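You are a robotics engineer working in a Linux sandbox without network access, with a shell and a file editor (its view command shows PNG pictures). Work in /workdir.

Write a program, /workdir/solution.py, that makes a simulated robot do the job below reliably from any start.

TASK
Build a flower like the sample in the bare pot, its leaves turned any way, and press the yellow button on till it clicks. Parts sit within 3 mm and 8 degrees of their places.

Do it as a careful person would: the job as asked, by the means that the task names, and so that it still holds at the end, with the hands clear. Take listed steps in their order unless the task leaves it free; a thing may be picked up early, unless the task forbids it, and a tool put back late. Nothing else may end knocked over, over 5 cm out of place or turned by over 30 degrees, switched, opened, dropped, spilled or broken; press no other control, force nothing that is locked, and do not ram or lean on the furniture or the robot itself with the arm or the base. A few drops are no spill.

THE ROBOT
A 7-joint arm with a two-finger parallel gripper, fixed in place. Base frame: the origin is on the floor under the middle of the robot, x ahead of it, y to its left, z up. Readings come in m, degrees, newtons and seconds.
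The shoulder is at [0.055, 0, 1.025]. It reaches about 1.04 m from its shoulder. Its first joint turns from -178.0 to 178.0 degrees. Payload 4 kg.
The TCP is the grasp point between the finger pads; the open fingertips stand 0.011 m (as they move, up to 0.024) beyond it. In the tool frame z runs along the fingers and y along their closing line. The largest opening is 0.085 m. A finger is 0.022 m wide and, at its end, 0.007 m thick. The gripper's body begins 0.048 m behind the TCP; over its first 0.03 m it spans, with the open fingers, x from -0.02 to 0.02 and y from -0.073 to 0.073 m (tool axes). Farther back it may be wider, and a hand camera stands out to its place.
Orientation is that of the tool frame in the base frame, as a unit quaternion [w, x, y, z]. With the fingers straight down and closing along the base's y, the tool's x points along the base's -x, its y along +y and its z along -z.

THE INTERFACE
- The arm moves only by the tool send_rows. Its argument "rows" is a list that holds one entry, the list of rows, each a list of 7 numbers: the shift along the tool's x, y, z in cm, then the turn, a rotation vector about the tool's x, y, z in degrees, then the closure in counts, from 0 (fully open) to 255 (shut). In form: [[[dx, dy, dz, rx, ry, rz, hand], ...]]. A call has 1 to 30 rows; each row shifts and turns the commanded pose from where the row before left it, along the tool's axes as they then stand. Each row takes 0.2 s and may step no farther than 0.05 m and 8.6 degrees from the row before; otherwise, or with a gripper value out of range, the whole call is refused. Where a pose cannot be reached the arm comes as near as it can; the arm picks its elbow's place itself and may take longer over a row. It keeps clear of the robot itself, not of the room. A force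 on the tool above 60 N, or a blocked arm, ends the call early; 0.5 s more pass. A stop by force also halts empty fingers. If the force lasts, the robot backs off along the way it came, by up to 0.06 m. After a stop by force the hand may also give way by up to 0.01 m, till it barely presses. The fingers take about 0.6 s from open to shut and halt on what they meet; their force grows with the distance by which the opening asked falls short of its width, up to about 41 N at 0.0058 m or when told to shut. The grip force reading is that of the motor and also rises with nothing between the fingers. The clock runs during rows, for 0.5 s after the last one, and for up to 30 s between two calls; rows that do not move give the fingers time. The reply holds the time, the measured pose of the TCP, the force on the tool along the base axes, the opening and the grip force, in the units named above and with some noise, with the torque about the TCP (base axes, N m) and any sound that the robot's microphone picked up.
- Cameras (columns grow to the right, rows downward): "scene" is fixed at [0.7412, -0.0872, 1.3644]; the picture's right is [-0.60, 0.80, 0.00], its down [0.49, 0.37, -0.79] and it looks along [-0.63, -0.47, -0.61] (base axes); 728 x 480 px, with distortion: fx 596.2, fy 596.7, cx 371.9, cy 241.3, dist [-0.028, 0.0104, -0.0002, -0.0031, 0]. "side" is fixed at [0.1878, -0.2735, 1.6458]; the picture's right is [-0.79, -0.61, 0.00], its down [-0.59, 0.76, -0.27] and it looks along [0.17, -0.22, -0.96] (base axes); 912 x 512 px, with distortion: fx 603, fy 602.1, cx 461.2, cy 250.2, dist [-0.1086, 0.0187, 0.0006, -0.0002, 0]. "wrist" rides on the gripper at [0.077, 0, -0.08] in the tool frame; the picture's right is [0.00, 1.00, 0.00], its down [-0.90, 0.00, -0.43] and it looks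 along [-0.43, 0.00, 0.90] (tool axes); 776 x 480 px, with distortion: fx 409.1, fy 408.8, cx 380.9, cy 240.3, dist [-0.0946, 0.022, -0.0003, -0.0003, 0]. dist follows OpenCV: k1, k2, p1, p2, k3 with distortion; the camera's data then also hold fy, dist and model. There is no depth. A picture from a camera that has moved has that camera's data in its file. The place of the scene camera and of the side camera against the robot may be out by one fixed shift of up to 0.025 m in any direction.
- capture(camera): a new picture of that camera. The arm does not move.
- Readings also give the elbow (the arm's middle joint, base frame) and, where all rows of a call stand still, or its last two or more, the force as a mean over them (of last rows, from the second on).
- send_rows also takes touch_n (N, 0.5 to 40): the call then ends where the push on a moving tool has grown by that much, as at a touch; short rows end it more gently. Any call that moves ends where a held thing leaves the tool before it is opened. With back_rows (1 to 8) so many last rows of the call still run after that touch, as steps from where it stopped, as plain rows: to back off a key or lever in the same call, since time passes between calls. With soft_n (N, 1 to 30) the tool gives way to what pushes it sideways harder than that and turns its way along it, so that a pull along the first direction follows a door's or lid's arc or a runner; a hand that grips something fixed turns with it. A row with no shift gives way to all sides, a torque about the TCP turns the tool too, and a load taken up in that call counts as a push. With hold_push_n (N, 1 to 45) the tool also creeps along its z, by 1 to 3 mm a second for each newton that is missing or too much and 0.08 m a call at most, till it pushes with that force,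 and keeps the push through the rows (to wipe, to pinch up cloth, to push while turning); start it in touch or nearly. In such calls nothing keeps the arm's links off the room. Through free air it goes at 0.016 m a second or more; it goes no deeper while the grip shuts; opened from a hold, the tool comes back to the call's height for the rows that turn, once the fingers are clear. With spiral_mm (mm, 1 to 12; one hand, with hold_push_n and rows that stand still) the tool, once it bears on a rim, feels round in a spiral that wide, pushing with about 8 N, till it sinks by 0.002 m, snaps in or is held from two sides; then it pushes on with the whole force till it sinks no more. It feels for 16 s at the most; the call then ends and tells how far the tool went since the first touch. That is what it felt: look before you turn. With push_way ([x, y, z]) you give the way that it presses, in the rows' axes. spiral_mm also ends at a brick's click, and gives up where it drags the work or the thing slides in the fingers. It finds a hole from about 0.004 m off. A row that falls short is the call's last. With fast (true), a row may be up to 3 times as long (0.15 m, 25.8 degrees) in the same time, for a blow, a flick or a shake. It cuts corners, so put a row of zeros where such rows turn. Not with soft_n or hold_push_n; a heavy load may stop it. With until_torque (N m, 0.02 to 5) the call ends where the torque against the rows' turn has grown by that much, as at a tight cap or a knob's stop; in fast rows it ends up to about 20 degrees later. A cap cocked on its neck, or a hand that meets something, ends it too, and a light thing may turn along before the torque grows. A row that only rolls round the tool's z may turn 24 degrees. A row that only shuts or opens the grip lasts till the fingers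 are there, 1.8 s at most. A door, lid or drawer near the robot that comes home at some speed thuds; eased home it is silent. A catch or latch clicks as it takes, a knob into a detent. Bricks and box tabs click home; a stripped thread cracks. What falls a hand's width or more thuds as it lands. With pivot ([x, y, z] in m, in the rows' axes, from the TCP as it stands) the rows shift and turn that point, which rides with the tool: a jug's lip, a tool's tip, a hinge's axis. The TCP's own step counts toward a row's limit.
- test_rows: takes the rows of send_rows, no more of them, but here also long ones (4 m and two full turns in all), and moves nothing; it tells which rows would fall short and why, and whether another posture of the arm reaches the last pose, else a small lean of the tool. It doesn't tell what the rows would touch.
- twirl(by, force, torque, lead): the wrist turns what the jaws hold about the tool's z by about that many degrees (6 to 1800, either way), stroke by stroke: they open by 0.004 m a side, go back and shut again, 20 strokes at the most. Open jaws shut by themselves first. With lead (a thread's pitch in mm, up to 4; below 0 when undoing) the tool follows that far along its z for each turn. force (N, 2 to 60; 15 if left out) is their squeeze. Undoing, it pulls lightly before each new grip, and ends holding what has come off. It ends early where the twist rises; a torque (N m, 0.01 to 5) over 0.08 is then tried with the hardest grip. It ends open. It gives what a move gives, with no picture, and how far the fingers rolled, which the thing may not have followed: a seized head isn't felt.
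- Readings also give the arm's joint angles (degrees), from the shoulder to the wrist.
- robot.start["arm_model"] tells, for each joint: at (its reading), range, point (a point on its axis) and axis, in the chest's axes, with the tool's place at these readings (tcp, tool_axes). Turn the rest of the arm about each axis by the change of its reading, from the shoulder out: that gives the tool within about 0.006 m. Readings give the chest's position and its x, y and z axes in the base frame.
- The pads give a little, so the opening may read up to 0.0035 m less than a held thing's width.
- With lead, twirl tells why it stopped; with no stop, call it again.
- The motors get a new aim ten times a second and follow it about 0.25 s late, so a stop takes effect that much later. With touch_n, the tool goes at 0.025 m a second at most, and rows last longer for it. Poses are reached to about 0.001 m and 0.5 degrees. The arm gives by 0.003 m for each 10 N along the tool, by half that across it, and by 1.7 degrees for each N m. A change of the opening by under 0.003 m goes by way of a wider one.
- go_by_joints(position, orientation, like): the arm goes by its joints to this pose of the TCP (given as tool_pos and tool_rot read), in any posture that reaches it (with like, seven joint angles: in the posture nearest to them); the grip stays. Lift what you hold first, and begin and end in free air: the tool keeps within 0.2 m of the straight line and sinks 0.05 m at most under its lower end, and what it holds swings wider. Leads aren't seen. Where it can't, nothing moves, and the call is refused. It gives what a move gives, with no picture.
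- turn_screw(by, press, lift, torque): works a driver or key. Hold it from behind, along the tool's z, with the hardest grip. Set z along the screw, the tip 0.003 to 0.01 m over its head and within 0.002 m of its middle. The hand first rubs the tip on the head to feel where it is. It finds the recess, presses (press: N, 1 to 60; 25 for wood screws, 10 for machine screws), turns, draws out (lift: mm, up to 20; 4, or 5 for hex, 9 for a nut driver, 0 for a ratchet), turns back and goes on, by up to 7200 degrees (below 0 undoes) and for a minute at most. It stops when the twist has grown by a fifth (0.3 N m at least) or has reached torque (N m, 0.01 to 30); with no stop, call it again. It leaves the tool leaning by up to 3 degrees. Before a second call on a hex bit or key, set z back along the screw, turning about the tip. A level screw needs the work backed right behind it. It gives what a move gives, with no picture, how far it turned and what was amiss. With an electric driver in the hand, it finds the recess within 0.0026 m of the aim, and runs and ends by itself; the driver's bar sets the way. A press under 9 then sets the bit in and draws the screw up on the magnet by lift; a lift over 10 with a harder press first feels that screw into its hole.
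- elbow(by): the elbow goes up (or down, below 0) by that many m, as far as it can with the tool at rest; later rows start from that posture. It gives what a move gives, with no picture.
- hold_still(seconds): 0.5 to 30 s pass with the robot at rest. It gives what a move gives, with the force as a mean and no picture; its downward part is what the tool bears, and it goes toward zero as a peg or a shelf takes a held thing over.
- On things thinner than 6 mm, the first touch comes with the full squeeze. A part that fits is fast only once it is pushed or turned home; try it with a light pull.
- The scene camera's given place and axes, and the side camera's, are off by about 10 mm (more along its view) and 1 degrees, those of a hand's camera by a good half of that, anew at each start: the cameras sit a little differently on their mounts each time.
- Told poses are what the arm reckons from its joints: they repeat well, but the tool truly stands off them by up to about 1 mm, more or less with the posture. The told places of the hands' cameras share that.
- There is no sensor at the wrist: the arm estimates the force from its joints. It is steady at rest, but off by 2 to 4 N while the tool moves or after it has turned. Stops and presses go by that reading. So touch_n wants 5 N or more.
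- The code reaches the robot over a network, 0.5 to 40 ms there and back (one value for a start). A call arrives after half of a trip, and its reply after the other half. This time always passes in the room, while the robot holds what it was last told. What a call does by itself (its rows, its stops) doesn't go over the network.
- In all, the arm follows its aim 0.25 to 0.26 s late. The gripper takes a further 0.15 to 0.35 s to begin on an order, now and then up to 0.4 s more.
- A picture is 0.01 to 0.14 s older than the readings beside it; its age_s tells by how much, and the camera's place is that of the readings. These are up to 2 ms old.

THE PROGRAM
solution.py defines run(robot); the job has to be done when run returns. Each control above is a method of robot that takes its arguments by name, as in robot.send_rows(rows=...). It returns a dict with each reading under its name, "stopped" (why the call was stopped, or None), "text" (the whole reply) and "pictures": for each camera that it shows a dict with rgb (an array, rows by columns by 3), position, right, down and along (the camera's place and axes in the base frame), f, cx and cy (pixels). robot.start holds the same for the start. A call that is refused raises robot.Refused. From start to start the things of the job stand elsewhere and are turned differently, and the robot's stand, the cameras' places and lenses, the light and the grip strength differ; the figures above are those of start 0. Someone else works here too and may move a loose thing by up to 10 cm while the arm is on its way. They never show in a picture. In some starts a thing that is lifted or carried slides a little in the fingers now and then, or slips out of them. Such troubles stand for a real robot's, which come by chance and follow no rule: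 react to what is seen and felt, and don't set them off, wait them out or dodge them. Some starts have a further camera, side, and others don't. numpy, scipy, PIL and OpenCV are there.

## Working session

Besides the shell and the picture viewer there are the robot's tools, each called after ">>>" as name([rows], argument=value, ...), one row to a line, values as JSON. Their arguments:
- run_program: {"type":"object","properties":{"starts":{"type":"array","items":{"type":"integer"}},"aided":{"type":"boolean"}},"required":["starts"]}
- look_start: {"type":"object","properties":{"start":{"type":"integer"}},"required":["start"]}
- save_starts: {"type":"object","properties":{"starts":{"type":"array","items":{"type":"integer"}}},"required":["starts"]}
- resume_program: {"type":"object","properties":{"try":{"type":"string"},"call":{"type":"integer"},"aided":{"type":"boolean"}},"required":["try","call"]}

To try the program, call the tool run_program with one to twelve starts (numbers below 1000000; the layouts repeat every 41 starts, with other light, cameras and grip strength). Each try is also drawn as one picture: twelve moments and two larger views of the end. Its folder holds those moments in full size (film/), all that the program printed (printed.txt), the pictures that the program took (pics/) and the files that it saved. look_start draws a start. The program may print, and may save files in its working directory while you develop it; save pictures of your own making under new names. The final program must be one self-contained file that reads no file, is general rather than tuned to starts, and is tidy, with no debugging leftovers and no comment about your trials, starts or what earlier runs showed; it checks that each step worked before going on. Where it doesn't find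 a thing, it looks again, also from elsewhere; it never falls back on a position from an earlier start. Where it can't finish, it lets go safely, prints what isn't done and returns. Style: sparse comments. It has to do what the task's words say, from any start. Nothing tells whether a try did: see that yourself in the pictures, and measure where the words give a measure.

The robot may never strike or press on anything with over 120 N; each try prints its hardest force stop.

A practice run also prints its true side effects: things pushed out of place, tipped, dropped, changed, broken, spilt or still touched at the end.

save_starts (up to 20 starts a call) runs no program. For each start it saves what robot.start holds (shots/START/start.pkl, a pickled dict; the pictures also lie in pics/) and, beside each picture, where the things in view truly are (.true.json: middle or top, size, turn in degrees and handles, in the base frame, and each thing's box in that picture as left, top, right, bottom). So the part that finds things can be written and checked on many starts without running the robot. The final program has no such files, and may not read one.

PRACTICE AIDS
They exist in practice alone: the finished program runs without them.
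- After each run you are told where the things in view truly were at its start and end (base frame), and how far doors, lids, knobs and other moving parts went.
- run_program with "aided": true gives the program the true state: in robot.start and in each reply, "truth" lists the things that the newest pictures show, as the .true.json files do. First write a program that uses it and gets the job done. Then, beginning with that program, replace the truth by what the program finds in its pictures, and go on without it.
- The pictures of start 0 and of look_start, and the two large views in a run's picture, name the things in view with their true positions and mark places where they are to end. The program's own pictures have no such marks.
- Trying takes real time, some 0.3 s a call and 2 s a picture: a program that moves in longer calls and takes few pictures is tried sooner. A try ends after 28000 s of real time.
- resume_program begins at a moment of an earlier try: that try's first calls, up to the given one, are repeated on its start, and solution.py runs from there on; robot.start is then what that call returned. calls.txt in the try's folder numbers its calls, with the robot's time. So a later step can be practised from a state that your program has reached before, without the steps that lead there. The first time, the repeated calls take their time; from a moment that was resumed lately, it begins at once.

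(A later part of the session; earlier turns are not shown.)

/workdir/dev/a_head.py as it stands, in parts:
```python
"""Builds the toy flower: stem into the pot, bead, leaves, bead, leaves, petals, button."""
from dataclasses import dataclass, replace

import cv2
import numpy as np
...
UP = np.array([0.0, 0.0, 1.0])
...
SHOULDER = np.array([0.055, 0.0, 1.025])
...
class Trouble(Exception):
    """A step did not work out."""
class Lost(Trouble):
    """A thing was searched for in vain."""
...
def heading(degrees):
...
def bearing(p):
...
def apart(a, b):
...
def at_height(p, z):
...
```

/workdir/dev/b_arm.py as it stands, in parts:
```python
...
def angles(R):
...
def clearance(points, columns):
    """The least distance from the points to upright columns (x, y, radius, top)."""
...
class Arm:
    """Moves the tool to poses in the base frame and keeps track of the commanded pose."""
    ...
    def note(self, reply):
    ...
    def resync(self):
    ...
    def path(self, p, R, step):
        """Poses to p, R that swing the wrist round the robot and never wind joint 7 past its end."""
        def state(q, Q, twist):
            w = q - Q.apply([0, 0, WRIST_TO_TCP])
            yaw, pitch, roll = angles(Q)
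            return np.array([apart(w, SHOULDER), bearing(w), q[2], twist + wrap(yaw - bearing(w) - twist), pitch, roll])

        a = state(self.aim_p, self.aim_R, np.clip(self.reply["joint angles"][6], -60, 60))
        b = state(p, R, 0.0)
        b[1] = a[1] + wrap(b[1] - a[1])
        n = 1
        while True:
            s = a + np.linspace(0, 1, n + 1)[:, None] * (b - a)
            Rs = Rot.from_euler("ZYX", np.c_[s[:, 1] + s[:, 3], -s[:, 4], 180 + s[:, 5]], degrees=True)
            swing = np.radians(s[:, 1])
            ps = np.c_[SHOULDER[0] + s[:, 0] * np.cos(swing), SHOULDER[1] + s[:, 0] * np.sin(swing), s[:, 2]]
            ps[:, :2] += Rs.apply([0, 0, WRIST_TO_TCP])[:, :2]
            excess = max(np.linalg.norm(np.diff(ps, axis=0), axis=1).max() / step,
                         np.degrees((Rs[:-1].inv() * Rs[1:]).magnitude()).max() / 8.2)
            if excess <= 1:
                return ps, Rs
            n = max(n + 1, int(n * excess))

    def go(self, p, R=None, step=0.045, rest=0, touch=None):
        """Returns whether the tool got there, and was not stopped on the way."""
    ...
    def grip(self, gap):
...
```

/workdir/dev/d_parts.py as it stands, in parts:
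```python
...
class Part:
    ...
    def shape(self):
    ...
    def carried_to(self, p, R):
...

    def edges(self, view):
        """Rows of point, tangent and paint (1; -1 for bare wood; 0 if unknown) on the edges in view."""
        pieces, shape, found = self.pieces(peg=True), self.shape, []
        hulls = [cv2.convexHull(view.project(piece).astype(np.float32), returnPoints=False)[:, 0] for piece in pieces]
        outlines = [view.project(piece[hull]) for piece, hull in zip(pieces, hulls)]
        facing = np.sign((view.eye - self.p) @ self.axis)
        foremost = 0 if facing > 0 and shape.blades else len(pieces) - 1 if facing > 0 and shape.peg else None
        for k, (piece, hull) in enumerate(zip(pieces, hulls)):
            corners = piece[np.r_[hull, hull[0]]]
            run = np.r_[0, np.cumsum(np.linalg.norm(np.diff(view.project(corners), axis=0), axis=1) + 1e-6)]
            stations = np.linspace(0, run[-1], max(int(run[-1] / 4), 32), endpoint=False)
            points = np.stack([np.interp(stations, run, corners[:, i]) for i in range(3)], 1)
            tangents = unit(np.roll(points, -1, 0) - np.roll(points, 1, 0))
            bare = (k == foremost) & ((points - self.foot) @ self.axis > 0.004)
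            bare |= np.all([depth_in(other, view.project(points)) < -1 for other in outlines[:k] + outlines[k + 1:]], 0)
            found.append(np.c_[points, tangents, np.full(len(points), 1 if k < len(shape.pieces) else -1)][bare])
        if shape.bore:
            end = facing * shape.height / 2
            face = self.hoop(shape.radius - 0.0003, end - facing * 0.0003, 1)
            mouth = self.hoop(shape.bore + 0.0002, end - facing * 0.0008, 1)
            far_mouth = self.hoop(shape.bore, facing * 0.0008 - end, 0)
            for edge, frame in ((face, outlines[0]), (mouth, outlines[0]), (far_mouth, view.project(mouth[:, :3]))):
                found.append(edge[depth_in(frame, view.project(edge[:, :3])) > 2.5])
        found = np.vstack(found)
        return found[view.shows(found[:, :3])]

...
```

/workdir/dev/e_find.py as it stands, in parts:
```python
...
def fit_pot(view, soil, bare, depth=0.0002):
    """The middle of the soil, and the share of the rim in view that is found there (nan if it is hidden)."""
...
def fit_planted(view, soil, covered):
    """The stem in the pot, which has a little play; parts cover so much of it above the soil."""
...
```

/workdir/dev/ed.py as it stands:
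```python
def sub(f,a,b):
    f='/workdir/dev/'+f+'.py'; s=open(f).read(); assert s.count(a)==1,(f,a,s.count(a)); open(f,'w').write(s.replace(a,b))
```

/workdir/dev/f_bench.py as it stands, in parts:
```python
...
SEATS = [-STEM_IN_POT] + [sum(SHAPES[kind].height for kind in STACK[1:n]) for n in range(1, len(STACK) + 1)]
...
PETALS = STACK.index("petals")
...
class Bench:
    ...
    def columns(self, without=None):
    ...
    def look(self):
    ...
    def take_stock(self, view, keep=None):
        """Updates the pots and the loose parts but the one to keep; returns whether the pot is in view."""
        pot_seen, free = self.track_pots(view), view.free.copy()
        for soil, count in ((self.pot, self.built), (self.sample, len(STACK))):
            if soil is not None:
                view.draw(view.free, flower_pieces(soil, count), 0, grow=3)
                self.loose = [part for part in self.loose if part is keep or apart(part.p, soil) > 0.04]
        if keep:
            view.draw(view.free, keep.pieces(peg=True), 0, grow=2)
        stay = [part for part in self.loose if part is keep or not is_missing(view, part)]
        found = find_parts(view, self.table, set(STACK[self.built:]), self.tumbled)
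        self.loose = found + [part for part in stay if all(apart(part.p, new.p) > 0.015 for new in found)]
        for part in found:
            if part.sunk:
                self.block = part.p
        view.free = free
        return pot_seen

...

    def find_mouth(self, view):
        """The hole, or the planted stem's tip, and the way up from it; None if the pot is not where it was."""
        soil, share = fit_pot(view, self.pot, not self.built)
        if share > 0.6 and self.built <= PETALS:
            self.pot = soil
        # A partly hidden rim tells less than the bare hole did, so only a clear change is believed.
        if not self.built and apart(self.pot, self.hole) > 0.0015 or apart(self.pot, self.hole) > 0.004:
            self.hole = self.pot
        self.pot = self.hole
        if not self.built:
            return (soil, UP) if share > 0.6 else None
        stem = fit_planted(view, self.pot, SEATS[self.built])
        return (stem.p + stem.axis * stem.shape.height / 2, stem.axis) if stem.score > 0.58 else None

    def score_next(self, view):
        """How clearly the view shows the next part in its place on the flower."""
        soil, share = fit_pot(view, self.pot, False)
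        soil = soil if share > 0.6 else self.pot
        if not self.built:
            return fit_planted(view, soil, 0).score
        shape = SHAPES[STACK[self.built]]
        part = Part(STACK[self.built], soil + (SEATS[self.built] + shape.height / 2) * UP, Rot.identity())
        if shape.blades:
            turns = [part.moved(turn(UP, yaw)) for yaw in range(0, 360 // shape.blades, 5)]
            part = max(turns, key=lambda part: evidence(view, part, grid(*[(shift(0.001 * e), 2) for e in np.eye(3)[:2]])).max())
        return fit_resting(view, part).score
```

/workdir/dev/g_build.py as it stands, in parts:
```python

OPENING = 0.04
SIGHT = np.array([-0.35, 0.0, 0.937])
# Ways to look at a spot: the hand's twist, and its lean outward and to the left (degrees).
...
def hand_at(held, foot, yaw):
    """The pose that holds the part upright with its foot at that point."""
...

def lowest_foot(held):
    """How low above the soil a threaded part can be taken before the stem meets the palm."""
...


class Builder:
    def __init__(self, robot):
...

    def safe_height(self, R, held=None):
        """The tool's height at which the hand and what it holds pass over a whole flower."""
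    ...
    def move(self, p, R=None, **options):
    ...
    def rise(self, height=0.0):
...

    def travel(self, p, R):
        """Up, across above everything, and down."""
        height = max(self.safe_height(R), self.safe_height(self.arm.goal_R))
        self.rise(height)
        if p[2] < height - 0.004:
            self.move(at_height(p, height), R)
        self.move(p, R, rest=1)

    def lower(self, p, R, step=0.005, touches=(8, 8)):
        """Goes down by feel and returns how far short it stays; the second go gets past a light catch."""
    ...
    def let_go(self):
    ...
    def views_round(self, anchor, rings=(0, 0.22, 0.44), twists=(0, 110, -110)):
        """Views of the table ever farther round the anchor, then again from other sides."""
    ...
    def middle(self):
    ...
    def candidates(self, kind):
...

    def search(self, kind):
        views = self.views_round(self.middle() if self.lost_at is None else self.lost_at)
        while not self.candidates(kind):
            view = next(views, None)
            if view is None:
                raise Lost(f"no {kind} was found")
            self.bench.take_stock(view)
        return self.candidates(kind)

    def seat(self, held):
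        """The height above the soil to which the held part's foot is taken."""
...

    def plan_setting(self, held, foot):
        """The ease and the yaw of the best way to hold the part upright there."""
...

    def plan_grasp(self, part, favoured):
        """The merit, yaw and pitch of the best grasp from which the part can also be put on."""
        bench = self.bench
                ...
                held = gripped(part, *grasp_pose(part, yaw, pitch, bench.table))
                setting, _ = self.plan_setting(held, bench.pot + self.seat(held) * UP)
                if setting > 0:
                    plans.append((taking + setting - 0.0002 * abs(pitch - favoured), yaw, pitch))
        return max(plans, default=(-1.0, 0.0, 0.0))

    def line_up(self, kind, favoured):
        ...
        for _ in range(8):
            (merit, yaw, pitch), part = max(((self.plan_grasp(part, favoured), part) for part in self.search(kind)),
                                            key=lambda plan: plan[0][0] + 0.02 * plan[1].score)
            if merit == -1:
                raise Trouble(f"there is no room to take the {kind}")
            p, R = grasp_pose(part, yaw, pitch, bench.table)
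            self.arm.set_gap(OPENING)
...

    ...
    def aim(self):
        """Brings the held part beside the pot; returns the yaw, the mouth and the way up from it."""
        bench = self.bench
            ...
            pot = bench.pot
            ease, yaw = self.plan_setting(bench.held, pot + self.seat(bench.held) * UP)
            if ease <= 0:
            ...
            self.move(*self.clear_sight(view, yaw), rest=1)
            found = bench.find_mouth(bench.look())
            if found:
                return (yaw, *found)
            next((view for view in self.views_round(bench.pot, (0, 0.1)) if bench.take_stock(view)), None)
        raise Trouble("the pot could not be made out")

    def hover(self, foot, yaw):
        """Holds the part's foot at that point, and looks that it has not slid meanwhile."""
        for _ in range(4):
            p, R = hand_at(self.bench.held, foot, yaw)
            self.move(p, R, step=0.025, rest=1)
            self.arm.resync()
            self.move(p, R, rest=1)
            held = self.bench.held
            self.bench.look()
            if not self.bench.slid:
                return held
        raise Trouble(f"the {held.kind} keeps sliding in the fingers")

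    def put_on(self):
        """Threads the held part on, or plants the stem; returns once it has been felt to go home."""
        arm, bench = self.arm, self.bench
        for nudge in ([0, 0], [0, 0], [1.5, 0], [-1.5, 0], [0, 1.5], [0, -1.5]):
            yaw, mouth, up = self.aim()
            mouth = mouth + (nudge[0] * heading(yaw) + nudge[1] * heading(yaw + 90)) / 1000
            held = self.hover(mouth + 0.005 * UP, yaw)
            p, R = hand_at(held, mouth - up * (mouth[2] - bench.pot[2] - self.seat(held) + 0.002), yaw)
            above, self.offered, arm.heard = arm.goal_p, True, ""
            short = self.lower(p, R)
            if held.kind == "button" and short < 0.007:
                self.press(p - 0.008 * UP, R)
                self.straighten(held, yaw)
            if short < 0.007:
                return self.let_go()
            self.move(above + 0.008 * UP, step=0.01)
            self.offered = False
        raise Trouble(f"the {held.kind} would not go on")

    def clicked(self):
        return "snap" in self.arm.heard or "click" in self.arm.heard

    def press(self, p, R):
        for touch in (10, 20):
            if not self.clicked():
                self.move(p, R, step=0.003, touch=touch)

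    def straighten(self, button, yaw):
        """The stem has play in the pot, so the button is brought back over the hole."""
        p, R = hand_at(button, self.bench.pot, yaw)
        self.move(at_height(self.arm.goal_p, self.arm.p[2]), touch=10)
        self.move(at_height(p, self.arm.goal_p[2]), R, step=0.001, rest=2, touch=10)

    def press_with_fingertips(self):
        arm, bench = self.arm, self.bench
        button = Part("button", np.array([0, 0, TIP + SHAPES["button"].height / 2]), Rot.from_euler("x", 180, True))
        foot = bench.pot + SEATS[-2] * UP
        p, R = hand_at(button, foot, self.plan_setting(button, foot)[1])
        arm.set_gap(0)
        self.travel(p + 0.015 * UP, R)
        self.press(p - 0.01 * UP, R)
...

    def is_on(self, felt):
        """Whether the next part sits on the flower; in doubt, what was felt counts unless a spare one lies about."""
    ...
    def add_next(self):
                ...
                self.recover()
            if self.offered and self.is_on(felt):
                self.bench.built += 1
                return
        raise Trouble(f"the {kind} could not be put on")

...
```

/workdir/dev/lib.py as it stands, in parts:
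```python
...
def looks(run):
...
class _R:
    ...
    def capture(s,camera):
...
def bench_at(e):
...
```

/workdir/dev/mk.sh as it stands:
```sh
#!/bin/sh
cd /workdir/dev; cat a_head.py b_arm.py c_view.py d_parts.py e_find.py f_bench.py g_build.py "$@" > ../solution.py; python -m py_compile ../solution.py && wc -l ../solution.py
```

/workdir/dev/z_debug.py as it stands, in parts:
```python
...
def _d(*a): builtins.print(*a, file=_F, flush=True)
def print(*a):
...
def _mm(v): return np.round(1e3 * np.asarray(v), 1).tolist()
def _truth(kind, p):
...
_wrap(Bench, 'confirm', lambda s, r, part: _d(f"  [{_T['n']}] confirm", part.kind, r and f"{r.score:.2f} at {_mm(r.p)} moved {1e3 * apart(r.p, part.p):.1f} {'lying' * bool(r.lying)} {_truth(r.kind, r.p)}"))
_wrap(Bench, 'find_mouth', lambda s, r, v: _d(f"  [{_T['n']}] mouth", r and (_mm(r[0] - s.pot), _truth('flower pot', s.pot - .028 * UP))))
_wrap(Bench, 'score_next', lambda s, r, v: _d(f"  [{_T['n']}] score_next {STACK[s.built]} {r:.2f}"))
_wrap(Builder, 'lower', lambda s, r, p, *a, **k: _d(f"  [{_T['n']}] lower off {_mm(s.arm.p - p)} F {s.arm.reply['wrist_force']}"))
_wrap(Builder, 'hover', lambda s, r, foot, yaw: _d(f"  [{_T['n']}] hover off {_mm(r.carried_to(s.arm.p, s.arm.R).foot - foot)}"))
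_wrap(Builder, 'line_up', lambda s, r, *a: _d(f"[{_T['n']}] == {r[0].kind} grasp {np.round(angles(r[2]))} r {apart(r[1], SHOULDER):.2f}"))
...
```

```bash
cd /workdir && tail -14 runs/018_start31/dbg.txt | cut -c1-150; python - <<'E'
exec(open('/workdir/dev/lib.py').read())
L=looks('018_start31')
for n in sorted(L)[-4:]:
    print(n,L[n]['by'],np.round(L[n]['p'],4),np.round(L[n]['st']['pot'],4),np.round(angles(Rot.from_quat(L[n]['R']))),[(t['name'][-5:],t['centre'],t['tilt']) for t in L[n]['truth'] if t['name'] in('flower stem','petal ring','flower button','flower pot')])
E
grep -E "mouth|lower|hover|send_rows|DROP|>>>" runs/018_start32/dbg.txt | cut -c1-170 | head -22; python dev/t_end.py 018 | cut -c1-170 | head -8
```

```text
  [198] confirm button 0.86 at [403.9, 53.9, 769.1] moved 0.5  err [-0.1, -0.1, 0.1] tilt 0
[198] == button grasp [69. 10.  0.] r 0.35
  [199] lower off [-0.3, -0.1, -0.1] F [1.1, -1.1, 0.9]
  [200] shut 0.0252 31.7
  [204] held 0.90 foot [-3.8, -0.0, 26.5] pitch 9.6  err [-0.6, 0.5, 0.6] tilt 0
  [206] held 0.94 foot [-4.2, 0.1, 26.4] pitch 9.6  err [-0.8, 0.0, 0.6] tilt 0
  [206] mouth ([3.0, 0.3, 99.9], 'err [-0.2, -0.0, -0.0] tilt 0')
  [209] held 0.92 foot [-3.8, 0.2, 26.5] pitch 9.6  err [-0.9, 0.3, 0.2] tilt 1
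  [209] hover off [-0.0, -0.0, 0.3]
   [210] send_rows None snap [0.6413, 0.0883, 0.9346] [-0.7, 0.1, 5.2] 0.0252
  [210] lower off [0.1, -0.0, 2.9] F [-0.7, 0.1, 5.2]
  [216] score_next button 0.91
>>> The flower is built and the button clicked.
cpu 47 calls 217
204 aim [0.5988 0.0824 0.9723] [0.6388 0.088  0.816 ] [9. 9. 0.] [('r pot', [0.639, 0.088, 0.788], 0), (' stem', [0.64, 0.088, 0.851], 2), (' ring', [0.642, 0.088, 0.9], 0), ('utton', [0.6, 0.082, 0.954], 0)]
206 aim [0.615  0.0971 0.9553] [0.6388 0.088  0.816 ] [9. 9. 0.] [('r pot', [0.639, 0.088, 0.788], 0), (' stem', [0.64, 0.088, 0.851], 2), (' ring', [0.642, 0.088, 0.9], 0), ('utton', [0.616, 0.097, 0.937], 0)]
209 hover [0.6414 0.0885 0.9479] [0.6388 0.088  0.816 ] [ 8. 10. -0.] [('r pot', [0.639, 0.088, 0.788], 0), (' stem', [0.64, 0.088, 0.851], 2), (' ring', [0.642, 0.088, 0.9], 0), ('utton', [0.643, 0.088, 0.93], 1)]
216 is_on [0.6381 0.0872 0.9702] [0.6388 0.088  0.816 ] [ 8. 10. -0.] [('r pot', [0.639, 0.088, 0.788], 0), (' stem', [0.64, 0.088, 0.851], 1), (' ring', [0.642, 0.088, 0.9], 0), ('utton', [0.642, 0.088, 0.917], 1)]
  [28] lower off [0.0, 0.2, -0.6] F [0.4, 0.1, -0.3]
DROP stem 0.03
  [38] mouth ([0.3, -0.3, 0.0], 'err [-1.5, 0.3, -0.3] tilt 0')
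  [44] hover off [-5.4, -2.8, -5.7]
   [45] send_rows stopped in row 3: the force on the tool changed by None [0.438, -0.3674, 0.9251] [0.3, 0.7, 2.1] 0.0095
  [46] lower off [-1.9, -1.0, 2.3] F [-2.2, -1.1, 5.8]
  [55] lower off [0.2, 0.2, -0.2] F [0.2, 0.4, 0.2]
DROP bead 0.03
>>> Trying again: the bead slipped out of the fingers.
  [75] lower off [0.3, -0.2, -0.0] F [-1.2, -0.5, 0.4]
  [82] mouth ([-0.7, -1.0, 100.0], 'err [0.5, 1.3, -0.3] tilt 0')
  [85] hover off [0.5, 0.1, -0.6]
  [86] lower off [-0.6, 0.7, 0.5] F [0.2, 0.2, -2.3]
  [95] lower off [-0.4, -0.3, -0.7] F [-0.3, 0.2, 0.5]
  [102] mouth ([-2.0, -1.4, 100.0], 'err [0.5, 1.3, -0.3] tilt 0')
  [105] hover off [-0.1, -0.2, 0.9]
  [106] lower off [0.7, -0.4, 0.6] F [-0.7, 0.0, 0.3]
  [115] lower off [-0.4, -0.0, -0.3] F [1.5, 0.5, 1.0]
DROP bead 0.03
>>> Trying again: the bead slipped out of the fingers.
  [132] lower off [-0.3, 0.6, 0.2] F [-1.0, 0.8, -1.6]
  [139] mouth ([0.3, -0.8, 100.0], 'err [0.5, 1.3, -0.3] tilt 0')
018_start2 ['1.0,0.0/0', '1.0,0.0/0', '1.0,0.0/0', '1.0,0.0/0', '0.0,0.0/0', '0.0,0.0/0', '0.0,0.0/0'] [ 31.  13. 123.] [0. 0. 0.]
018_start28 ['0.0,0.0/0', '0.0,0.0/0', '0.0,0.0/0', '1.0,0.0/1', '1.0,0.0/1', '1.0,0.0/0'] [  2.  -1. 137.] [0. 0. 0.]
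018_start29 ['1.0,0.0/0', '0.0,0.0/0', '0.0,0.0/0', '0.0,0.0/0', '0.0,0.0/0', '0.0,0.0/0', '1.0,0.0/0'] [  1.   0. 129.] [0. 0. 0.]
018_start30 ['-1.0,0.0/0', '-1.0,0.0/0', '0.0,0.0/0', '0.0,0.0/1', '0.0,0.0/1', '0.0,0.0/1'] [-80. 268. -19.] [0. 0. 0.]
018_start31 ['0.0,0.0/0', '0.0,0.0/0', '1.0,0.0/1', '2.0,0.0/2', '1.0,0.0/1', '1.0,0.0/2', '1.0,0.0/1'] [  3.   0. 129.] [0. 0. 0.]
018_start32 ['1.0,0.0/0', '0.0,0.0/0', '1.0,0.0/1', '1.0,0.0/1', '1.0,0.0/0', '1.0,0.0/0', '1.0,-1.0/0'] [  1.   0. 129.] [-2. -1.  0.]
018_start33 ['0.0,0.0/0', '0.0,0.0/0', '-1.0,0.0/1'] [-98. 131. -19.] [0. 0. 0.]
018_start34 ['0.0,0.0/0', '0.0,-1.0/0', '0.0,-1.0/0', '0.0,-1.0/0', '0.0,-1.0/0', '0.0,-1.0/0', '0.0,0.0/0'] [  0.   0. 129.] [0. 0. 0.]
```

```bash
cd /workdir && sed -n 4,22p runs/018_start32/dbg.txt | cut -c1-170; sed -n 36,47p runs/018_start32/calls.txt | tr '\n' ';'; python - <<'E'
exec(open('/workdir/dev/lib.py').read())
L=looks('018_start32')
for n in sorted(L):
  if 30<n<52: print(n,L[n]['by'],np.round(L[n]['p'],4),np.round(angles(Rot.from_quat(L[n]['R'])),1),[(t['name'][-5:],t['centre'],t['tilt']) for t in L[n]['truth'] if t['name'] in('flower stem','flower pot')])
E
```

```text
  [25] confirm stem 0.99 at [446.8, -184.9, 832.7] moved 0.4  err [-1.2, 0.1, -0.3] tilt 0
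  [27] confirm stem 1.00 at [447.1, -185.1, 832.7] moved 0.3  err [-0.9, -0.1, -0.3] tilt 0
[27] == stem grasp [-25.  10.   0.] r 0.43
  [28] lower off [0.0, 0.2, -0.6] F [0.4, 0.1, -0.3]
  [29] shut 0.0095 39.2
  [32] shut 0.0095 38.5
DROP stem 0.03
  [36] held 0.69 foot [-19.0, -0.3, 108.3] pitch 10.0  err [-0.5, 0.2, 30.6] tilt 1
  [38] held 0.72 foot [-24.4, 1.1, 104.3] pitch 11.0 SLID err [-0.2, -0.1, 26.4] tilt 6
  [38] mouth ([0.3, -0.3, 0.0], 'err [-1.5, 0.3, -0.3] tilt 0')
  [41] held 0.46 foot [-25.6, 2.0, 106.7] pitch 14.1 SLID err [-5.5, -3.7, 2.5] tilt 7
  [44] held 0.81 foot [-26.8, 0.2, 106.4] pitch 13.8  err [-2.9, 1.5, -0.1] tilt 2
  [44] hover off [-5.4, -2.8, -5.7]
   [45] send_rows stopped in row 3: the force on the tool changed by None [0.438, -0.3674, 0.9251] [0.3, 0.7, 2.1] 0.0095
  [46] lower off [-1.9, -1.0, 2.3] F [-2.2, -1.1, 5.8]
  [50] score_next stem 1.10
  [52] confirm bead 0.87 at [365.7, -308.2, 772.7] moved 0.5  err [-0.3, 0.8, -0.3] tilt 0
  [54] confirm bead 0.88 at [365.8, -308.8, 772.7] moved 0.6  err [-0.2, 0.2, -0.3] tilt 0
[54] == bead grasp [-5. 20.  0.] r 0.44
36 61.6 s capture;37 63.8 s send_rows;38 63.8 s capture;39 65.1 s send_rows;40 66.0 s send_rows;41 66.0 s capture;42 67.0 s send_rows;43 68.0 s send_rows;44 68.0 s capture;45 69.2 s send_rows;46 71.2 s send_rows;47 72.7 s send_rows;36 aim [ 0.4111 -0.3387  1.0536] [-43.7  10.3  -0.1] [('r pot', [0.442, -0.367, 0.788], 0), (' stem', [0.412, -0.339, 0.978], 1)]
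38 aim [ 0.4654 -0.3622  0.9494] [-43.6  11.   -0. ] [('r pot', [0.442, -0.367, 0.788], 0), (' stem', [0.462, -0.36, 0.881], 6)]
41 hover [ 0.4457 -0.3673  0.9282] [-43.4  10.9   0.3] [('r pot', [0.441, -0.367, 0.788], 0), (' stem', [0.449, -0.364, 0.881], 7)]
44 hover [ 0.4387 -0.366   0.9246] [-43.4  13.6  -1.6] [('r pot', [0.441, -0.367, 0.788], 0), (' stem', [0.44, -0.368, 0.88], 2)]
50 is_on [ 0.4412 -0.3639  0.9702] [-43.5  14.2  -0.5] [('r pot', [0.44, -0.368, 0.788], 0), (' stem', [0.441, -0.368, 0.851], 0)]
```

```bash
cd /workdir && cat > dev/z_probe.py <<'E'

def run(robot):
    a = Arm(robot); a.closure = 255
    def show(s):
        r = robot.capture(camera='wrist'); T = {t['name']: t for t in r['truth']}
        print(s, a.reply['tool_pos'], a.reply['wrist_force'], a.reply['moment'], [(T[n]['centre'][0], T[n]['tilt']) for n in ('flower pot', 'flower stem', 'petal ring', 'flower button') if n in T])
    show('click'); pot = np.array([.6388, .088, .816])
    a.go(a.p + .002 * UP, touch=10); a.resync(); show('eased')
    p0, R0 = a.p, a.R
    for d in (3, 0):
        a.go(p0 - [d / 1000, 0, 0], R0, step=.001, rest=2, touch=10); show(f'shift {d}')
    Q = Rot.from_euler('y', -3.3 / 115); c = pot - .015 * UP
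    a.go(c + Q.apply(p0 - c), Q * R0, step=.001, rest=2, touch=10); show('swung')
    a.note(robot.hold_still(seconds=2)); show('waited')
    a.grip(.04); show('open'); a.go(a.p + .02 * UP); a.note(robot.hold_still(seconds=3)); show('up')
E
dev/mk.sh z_probe.py
```

```text
1314 ../solution.py
```

>>> resume_program(try="018_start31", call=210, aided=true)

```text
start 31: the program ran to its end; ended at 283 s after 16 calls; force stops 0; side effects: none; picture: runs/021_start31/film.png
truly, at the start (base frame, m): flower pot middle [0.639, 0.088, 0.788], turned -42.0 degrees; flower stem middle [0.558, 0.166, 0.833], turned -17.0 degrees; stem bead middle [0.602, -0.007, 0.773], turned 154.0 degrees; leaf pair middle [0.506, 0.235, 0.766], turned 47.0 degrees; stem bead middle [0.808, -0.112, 0.773], turned 135.0 degrees; leaf pair middle [0.495, 0.032, 0.766], turned 137.0 degrees; petal ring middle [0.672, -0.117, 0.766], turned -74.0 degrees; flower button middle [0.397, 0.055, 0.769], turned -144.0 degrees; drying block middle [0.558, 0.167, 0.774], turned -17.0 degrees; water pot middle [0.572, 0.479, 0.8], turned -135.0 degrees
truly, at the end (base frame, m): flower pot middle [0.639, 0.088, 0.788], turned -42.0 degrees; flower stem middle [0.64, 0.088, 0.851], turned -28.0 degrees; stem bead middle [0.64, 0.088, 0.829], turned 134.0 degrees; leaf pair middle [0.641, 0.088, 0.887], turned 99.0 degrees; stem bead middle [0.641, 0.088, 0.868], turned 149.0 degrees; leaf pair middle [0.64, 0.088, 0.848], turned -172.0 degrees; petal ring middle [0.641, 0.088, 0.9], turned -64.0 degrees; flower button middle [0.641, 0.088, 0.917], turned 162.0 degrees; drying block middle [0.558, 0.166, 0.774], turned -17.0 degrees; sample flower middle [0.784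, 0.011, 0.843], turned -21.0 degrees; flat paintbrush middle [0.689, 0.27, 0.772], turned 45.0 degrees; right table drawer middle [0.685, 0.063, 0.653], slid to 0.0 (shut 0.0, open 0.33); clay heart middle [0.679, 0.373, 0.774], turned -135.0 degrees; clay flower middle [0.791, 0.34, 0.789], turned -135.0 degrees; silver bottle flip lid middle [0.849, 0.382, 0.872], turned to -0.0 degrees (shut 0.0, open 150.0); paint cap middle [0.849, 0.382, 0.861], turned -135.0 degrees
truly, parts that move: right table drawer slides from 0 (shut) to 330 (open) mm: 0 at the start, 0 to 0 on the way, 0 at the end; silver bottle flip lid turns from 0 (shut) to 150 (open) degrees: -0 at the start, -0 to -0 on the way, -0 at the end
click [0.6414, 0.0883, 0.9348] [-0.7, 0.1, 5.2] [0.1, 0.08, -0.01] [(0.639, 0), (0.641, 2), (0.642, 0), (0.642, 1)]
eased [0.6412, 0.0886, 0.9349] [-0.4, 0.0, 1.6] [0.06, 0.05, -0.01] [(0.639, 0), (0.641, 1), (0.642, 0), (0.642, 1)]
shift 3 [0.6383, 0.0879, 0.9347] [0.2, 0.8, 3.4] [-0.01, 0.13, 0.03] [(0.639, 0), (0.639, 0), (0.64, 1), (0.639, 0)]
shift 0 [0.6406, 0.0886, 0.9348] [-2.3, -0.1, 3.0] [0.11, 0.01, -0.01] [(0.639, 0), (0.641, 1), (0.642, 0), (0.642, 1)]
swung [0.6381, 0.0885, 0.9347] [-0.3, 0.9, 3.0] [0.13, 0.1, -0.04] [(0.639, 0), (0.64, 1), (0.64, 1), (0.64, 1)]
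waited [0.6382, 0.0886, 0.9347] [-0.5, 1.0, 2.7] [0.12, 0.03, -0.05] [(0.639, 0), (0.64, 1), (0.64, 1), (0.64, 1)]
open [0.6377, 0.0885, 0.9334] [0.7, 0.7, 0.2] [-0.11, -0.03, -0.1] [(0.639, 0), (0.64, 1), (0.641, 0), (0.641, 1)]
up [0.6382, 0.0874, 0.952] [0.4, 0.5, 0.3] [0.05, 0.01, -0.08] [(0.639, 0), (0.64, 1), (0.641, 0), (0.641, 1)]
```

```bash
cd /workdir && python - <<'E'
exec(open('dev/ed.py').read())
s=open('dev/g_build.py').read()
a=s.index('def lowest_foot'); b=s.index('class Builder'); s=s[:a]+s[b:]
a=s.index('    def seat(self'); b=s.index('    def plan_setting')
s=s[:a]+'''    def release_point(self):
        """Where the next part's foot is taken; low parts slide down by themselves, lest they lever the stem aside."""
        bench = self.bench
        return bench.pot + (max(SEATS[bench.built], LOWEST_RELEASE) if bench.built else SEATS[0]) * UP

'''+s[b:]
a=s.index('    def put_on(self'); b=s.index('    def press_with_fingertips')
s=s[:a]+'''    def put_on(self):
        """Threads the held part on, or plants the stem; returns once it has been felt to go on."""
        arm, bench = self.arm, self.bench
        for nudge in ([0, 0], [0, 0], [1.5, 0], [-1.5, 0], [0, 1.5], [0, -1.5]):
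            yaw, mouth = self.aim()
            above = mouth + (nudge[0] * heading(yaw) + nudge[1] * heading(yaw + 90) + 5 * UP) / 1000
            held = self.hover(above, yaw)
            foot = self.release_point() - 0.002 * UP
            self.offered, arm.heard = True, ""
            if held.kind == "button":
                went_on = self.snap_on(held, at_height(above, foot[2]), yaw)
            else:
                self.lower(*hand_at(held, above - 0.015 * UP, yaw), touches=(8,))
                went_on = self.lower(*hand_at(held, foot, yaw)) < 0.007
            if went_on:
                return self.let_go()
            self.move(*hand_at(held, above + 0.008 * UP, yaw), step=0.01)
            self.offered = False
        raise Trouble(f"the {held.kind} would not go on")

    def clicked(self):
        return "snap" in self.arm.heard or "click" in self.arm.heard

    def press(self, p, R):
        for touch in (10, 20):
            if not self.clicked():
                self.move(p, R, step=0.003, touch=touch)

    def snap_on(self, button, foot, yaw):
        """Presses the button home, and by it sets the stem upright; returns whether it went on."""
        arm, bench = self.arm, self.bench
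        p, R = hand_at(button, foot, yaw)
        if self.lower(p, R) < 0.007:
            self.press(p - 0.008 * UP, R)
        if not self.clicked():
            bench.look()
            return bench.held.carried_to(arm.p, arm.R).foot[2] - foot[2] < 0.0045
        self.move(at_height(arm.goal_p, arm.p[2]), touch=10)
        # The stem has play in the pot, and comes back part of the way when it is let go.
        self.move(arm.goal_p + 1.4 * (bench.pot - foot) * [1, 1, 0], step=0.001, rest=2, touch=10)
        return True

'''+s[b:]
open('dev/g_build.py','w').write(s)
sub('g_build','OPENING = 0.04\n','OPENING, LOWEST_RELEASE = 0.04, 0.055\n')
sub('g_build','self.plan_setting(held, bench.pot + self.seat(held) * UP)','self.plan_setting(held, self.release_point())')
sub('g_build','self.plan_setting(bench.held, pot + self.seat(bench.held) * UP)','self.plan_setting(bench.held, self.release_point())')
sub('g_build','''returns the yaw, the mouth and the way up from it."""''','''returns the yaw to put it on with, and the mouth."""''')
sub('g_build','''            found = bench.find_mouth(bench.look())
            if found:
                return (yaw, *found)
''','''            mouth = bench.find_mouth(bench.look())
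            if mouth is not None:
                return yaw, mouth
''')
s=open('dev/f_bench.py').read()
a=s.index('    def find_mouth'); b=s.index('    def score_next')
s=s[:a]+'''    def find_mouth(self, view):
        """The hole, or the planted stem's tip; None if the pot is not where it was."""
        soil, share = fit_pot(view, self.pot, not self.built)
        if share > 0.6 and self.built <= PETALS:
            self.pot = soil
        # A partly hidden rim tells less than the bare hole did, so only a clear change is believed.
        if not self.built or apart(self.pot, self.hole) > 0.004:
            self.hole = self.pot
        self.pot = self.hole
        if not self.built:
            return soil if share > 0.6 else None
        stem = fit_planted(view, self.pot, SEATS[self.built])
        return stem.p + stem.axis * stem.shape.height / 2 if stem.score > 0.58 else None

'''+s[b:]
open('dev/f_bench.py','w').write(s)
# phantoms
sub('f_bench','''        self.loose = found + [part for part in stay if all(apart(part.p, new.p) > 0.015 for new in found)]
''','''        found = [new for new in found if not any(old.covers(new) and old.score > new.score for old in stay)]
        self.loose = found + [old for old in stay
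                              if not any(apart(old.p, new.p) < 0.015 or new.covers(old) for new in found)]
''')
sub('d_parts','''    def edges(self, view):''','''    def covers(self, other):
        """Whether a part of another kind would lie inside this one."""
        return other.kind != self.kind and clearance(at_height(other.p, 0.0)[None], self.columns()) < 0

    def edges(self, view):''')
# search
sub('g_build','''    def search(self, kind):
        views = self.views_round(self.middle() if self.lost_at is None else self.lost_at)
        while not self.candidates(kind):
''','''    def search(self, kind):
        views = self.views_round(self.middle() if self.lost_at is None else self.lost_at)
        if self.lost_at is not None:
            for view in islice(views, 1):
                self.bench.take_stock(view)
        while not self.candidates(kind):
''')
sub('a_head','from dataclasses import dataclass, replace\n','from dataclasses import dataclass, replace\nfrom itertools import islice\n')
sub('g_build','''            (merit, yaw, pitch), part = max(((self.plan_grasp(part, favoured), part) for part in self.search(kind)),
                                            key=lambda plan: plan[0][0] + 0.02 * plan[1].score)
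            if merit == -1:
                raise Trouble(f"there is no room to take the {kind}")
''','''            parts = self.search(kind)
            plans = [(plan, part) for part in parts for plan in self.plan_grasps(part, favoured)]
            if not plans:
                self.doubts += [part.p for part in parts]
                self.lost_at = parts[0].p
                continue
            (_, yaw, pitch), part = max(plans, key=lambda option: option[0][0] + 0.02 * option[1].score)
''')
sub('g_build','''    def plan_grasp(self, part, favoured):
        """The merit, yaw and pitch of the best grasp from which the part can also be put on."""''','''    def plan_grasps(self, part, favoured):
        """The merit, yaw and pitch of grasps from which the part can also be put on."""''')
sub('g_build','''        return max(plans, default=(-1.0, 0.0, 0.0))
''','''        return plans
''')
sub('g_build','''raise Lost(f"no {kind} was found")''','''raise Lost(f"no {kind} was found where the hand can take it")''')
sub('g_build','''        self.rise(height)
        if p[2]''','''        self.rise(height)
        self.unwind()
        if p[2]''')
sub('g_build','''    def travel(self, p, R):''','''    def unwind(self):
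        """The elbow drifts aside as the arm swings to and fro, till the shoulder would run out of travel."""
        arm = self.arm
        if abs(arm.reply["joint angles"][2]) > 25:
            arm.note(self.robot.elbow(by=0.25))
        if abs(arm.reply["joint angles"][2]) > 85:
            self.rise(self.safe_height(arm.R) + 0.1)
            arm.note(self.robot.go_by_joints(position=arm.reply["tool_pos"], orientation=arm.reply["tool_rot"],
                                             like=[bearing(arm.p), 20, 0, 90, 0, 70, 0]))
            arm.resync()

    def travel(self, p, R):''')
sub('z_debug',"""r and (_mm(r[0] - s.pot), _truth('flower pot', s.pot - .028 * UP))""","""r is not None and (_mm(r - s.pot), _truth('flower pot', s.pot - .028 * UP))""")
sub('z_debug',"""r {apart(r[1], SHOULDER):.2f}\"""","""r {apart(r[1], SHOULDER):.2f} J {s.arm.reply['joint angles']}\"""")
sub('z_debug',"""            elif r.get('stopped') or r.get('heard'):""","""            elif k in ('elbow', 'go_by_joints'): _d(f'   [{s.n}]', k, r['joint angles'])
            elif r.get('stopped') or r.get('heard'):""")
E
sed -n '/def put_on/,/def clicked/p' dev/g_build.py | head -5; dev/mk.sh z_debug.py
```

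```text
    def put_on(self):
        """Threads the held part on, or plants the stem; returns once it has been felt to go on."""
        arm, bench = self.arm, self.bench
        for nudge in ([0, 0], [0, 0], [1.5, 0], [-1.5, 0], [0, 1.5], [0, -1.5]):
            yaw, mouth = self.aim()
1387 ../solution.py
```

```bash
cd /workdir && cat > /tmp/v.py <<'E'
exec(open('/workdir/dev/lib.py').read())
import collections; S=collections.defaultdict(list); F=collections.defaultdict(list)
for r in sorted(glob.glob('/workdir/runs/01[78]_*'))[int(sys.argv[1])::2]:
    L=looks(os.path.basename(r)); seen=set()
    for n in sorted(L):
        e=L[n]
        if e['by']=='hover' and e['st']['built'] not in seen:
            B=bench_at(e); seen.add(B.built)
            try: v=B.look()
            except Trouble: continue
            S[B.built].append(fit_pot(v,B.pot,False)[1]); F[B.built].append(fit_pot(v,B.pot+.04*heading(n*77),False)[1])
np.set_printoptions(precision=2,suppress=True,linewidth=200)
for k in S: print(k,np.sort(S[k]),np.sort(F[k]))
E
(python /tmp/v.py 0 > /tmp/a0 2>&1 & python /tmp/v.py 1 > /tmp/a1 2>&1; wait; cat /tmp/a0 /tmp/a1)
```

```text
0 [0.55 0.64 0.67 0.83 0.86 0.86 0.89 0.89 0.9  0.91] [0.04 0.08 0.09 0.09 0.11 0.13 0.16 0.16 0.19 0.27]
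1 [0.79 0.8  0.81 0.81 0.88 0.88 0.9  0.91 0.92 0.93] [0.06 0.07 0.1  0.12 0.19 0.21 0.22 0.22 0.24 0.26]
2 [0.63 0.66 0.7  0.82 0.87 0.89 0.89 0.91 0.91 0.93] [0.08 0.09 0.09 0.11 0.13 0.14 0.22 0.24 0.26  nan]
3 [0.66 0.8  0.8  0.86 0.88 0.92 0.93 0.96 0.97] [0.07 0.09 0.09 0.12 0.16 0.22 0.26  nan  nan]
4 [0.72 0.82 0.9  0.91 0.92 0.93 0.93 0.94 0.94] [0.07 0.1  0.1  0.12 0.13 0.24 0.32 0.32 0.36]
5 [0.88 0.93 0.95  nan  nan  nan  nan  nan  nan] [0.09 0.11 0.11 0.16 0.28 0.32  nan  nan  nan]
6 [0.8  0.86 0.87 0.91 0.91  nan  nan  nan  nan] [0.09 0.09 0.12 0.18 0.22 0.27 0.32  nan  nan]
0 [0.59 0.61 0.69 0.71 0.78 0.8  0.81 0.86 0.87 0.88] [0.06 0.07 0.08 0.08 0.09 0.12 0.12 0.12 0.22 0.23]
1 [0.64 0.69 0.8  0.85 0.86 0.86 0.9  0.91 0.93 0.94] [0.06 0.06 0.11 0.12 0.15 0.16 0.2  0.24 0.26 0.3 ]
2 [0.6  0.62 0.66 0.72 0.79 0.85 0.88 0.88 0.91 0.94] [0.07 0.1  0.15 0.15 0.16 0.2  0.21 0.26  nan  nan]
3 [0.58 0.83 0.86 0.87 0.88 0.89 0.9  0.94 0.95 0.97] [0.08 0.1  0.11 0.12 0.13 0.13 0.15 0.17 0.22 0.25]
4 [0.71 0.75 0.77 0.78 0.84 0.88 0.89 0.89 0.89 0.92] [0.04 0.08 0.09 0.09 0.1  0.12 0.12 0.23 0.37  nan]
5 [0.87 0.92 0.93 0.93  nan  nan  nan  nan  nan  nan] [0.03 0.07 0.12 0.14 0.18 0.21 0.24  nan  nan  nan]
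6 [0.86 0.87  nan  nan  nan  nan  nan  nan  nan] [0.13 0.14 0.21 0.23 0.24  nan  nan  nan  nan]
```

```bash
cd /workdir && python - <<'E'
exec(open('dev/ed.py').read())
s=open('dev/g_build.py').read()
a=s.index('    def hover(self'); b=s.index('    def clicked')
s=s[:a]+'''    def hover(self, foot, yaw):
        """Holds the part's foot at that point; returns the part as held, or None if the pot has gone."""
        bench = self.bench
        for _ in range(4):
            p, R = hand_at(bench.held, foot, yaw)
            self.move(p, R, step=0.025, rest=1)
            self.arm.resync()
            self.move(p, R, rest=1)
            held = bench.held
            if fit_pot(bench.look(), bench.pot, False)[1] < 0.42:
                return None
            if not bench.slid:
                return held
        raise Trouble(f"the {held.kind} keeps sliding in the fingers")

    def put_on(self):
        """Returns once the held part has been felt to go on, and is let go."""
        join = {"stem": self.plant, "button": self.snap_on}.get(self.bench.held.kind, self.thread)
        for nudge in ([0, 0], [0, 0], [1.5, 0], [-1.5, 0], [0, 1.5], [0, -1.5]):
            yaw, mouth = self.aim()
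            above = mouth + (nudge[0] * heading(yaw) + nudge[1] * heading(yaw + 90) + 5 * UP) / 1000
            held = self.hover(above, yaw)
            if held:
                self.offered, self.arm.heard = True, ""
                if join(held, above, yaw):
                    return self.let_go()
                self.move(*hand_at(held, above + 0.008 * UP, yaw), step=0.01)
                self.offered = False
        raise Trouble(f"the {self.bench.held.kind} would not go on")

    def plant(self, stem, above, yaw):
        """Whether the stem meets the bottom of the hole, and nothing before."""
        return 0.003 < self.lower(*hand_at(stem, self.release_point() - 0.007 * UP, yaw)) < 0.013

    def thread(self, part, above, yaw):
        """Takes the part over the stem's tip, then on towards the pot's axis; returns whether nothing held it up."""
        return (self.lower(*hand_at(part, above - 0.016 * UP, yaw)) < 0.004
                and self.lower(*hand_at(part, self.release_point(), yaw)) < 0.005)

'''+s[b:]
open('dev/g_build.py','w').write(s)
sub('g_build','''    def snap_on(self, button, foot, yaw):''','''    def snap_on(self, button, above, yaw):''')
sub('g_build','''        p, R = hand_at(button, foot, yaw)
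        if self.lower(p, R) < 0.007:''','''        foot = at_height(above, self.release_point()[2] - 0.002)
        p, R = hand_at(button, foot, yaw)
        if self.lower(p, R) < 0.007:''')
sub('g_build','''            if self.offered and self.is_on(felt):
                self.bench.built += 1
                return
''','''            if self.offered:
                if self.is_on(felt):
                    self.bench.built += 1
                    return
                print(f"Trying again: the {kind} did not stay on.")
                self.bench.tumbled.add(kind)
''')
sub('z_debug','''lambda s, r, foot, yaw: _d(''','''lambda s, r, foot, yaw: _d('  hover None') if r is None else _d(''')
E
dev/mk.sh z_debug.py
```

```text
1397 ../solution.py
```

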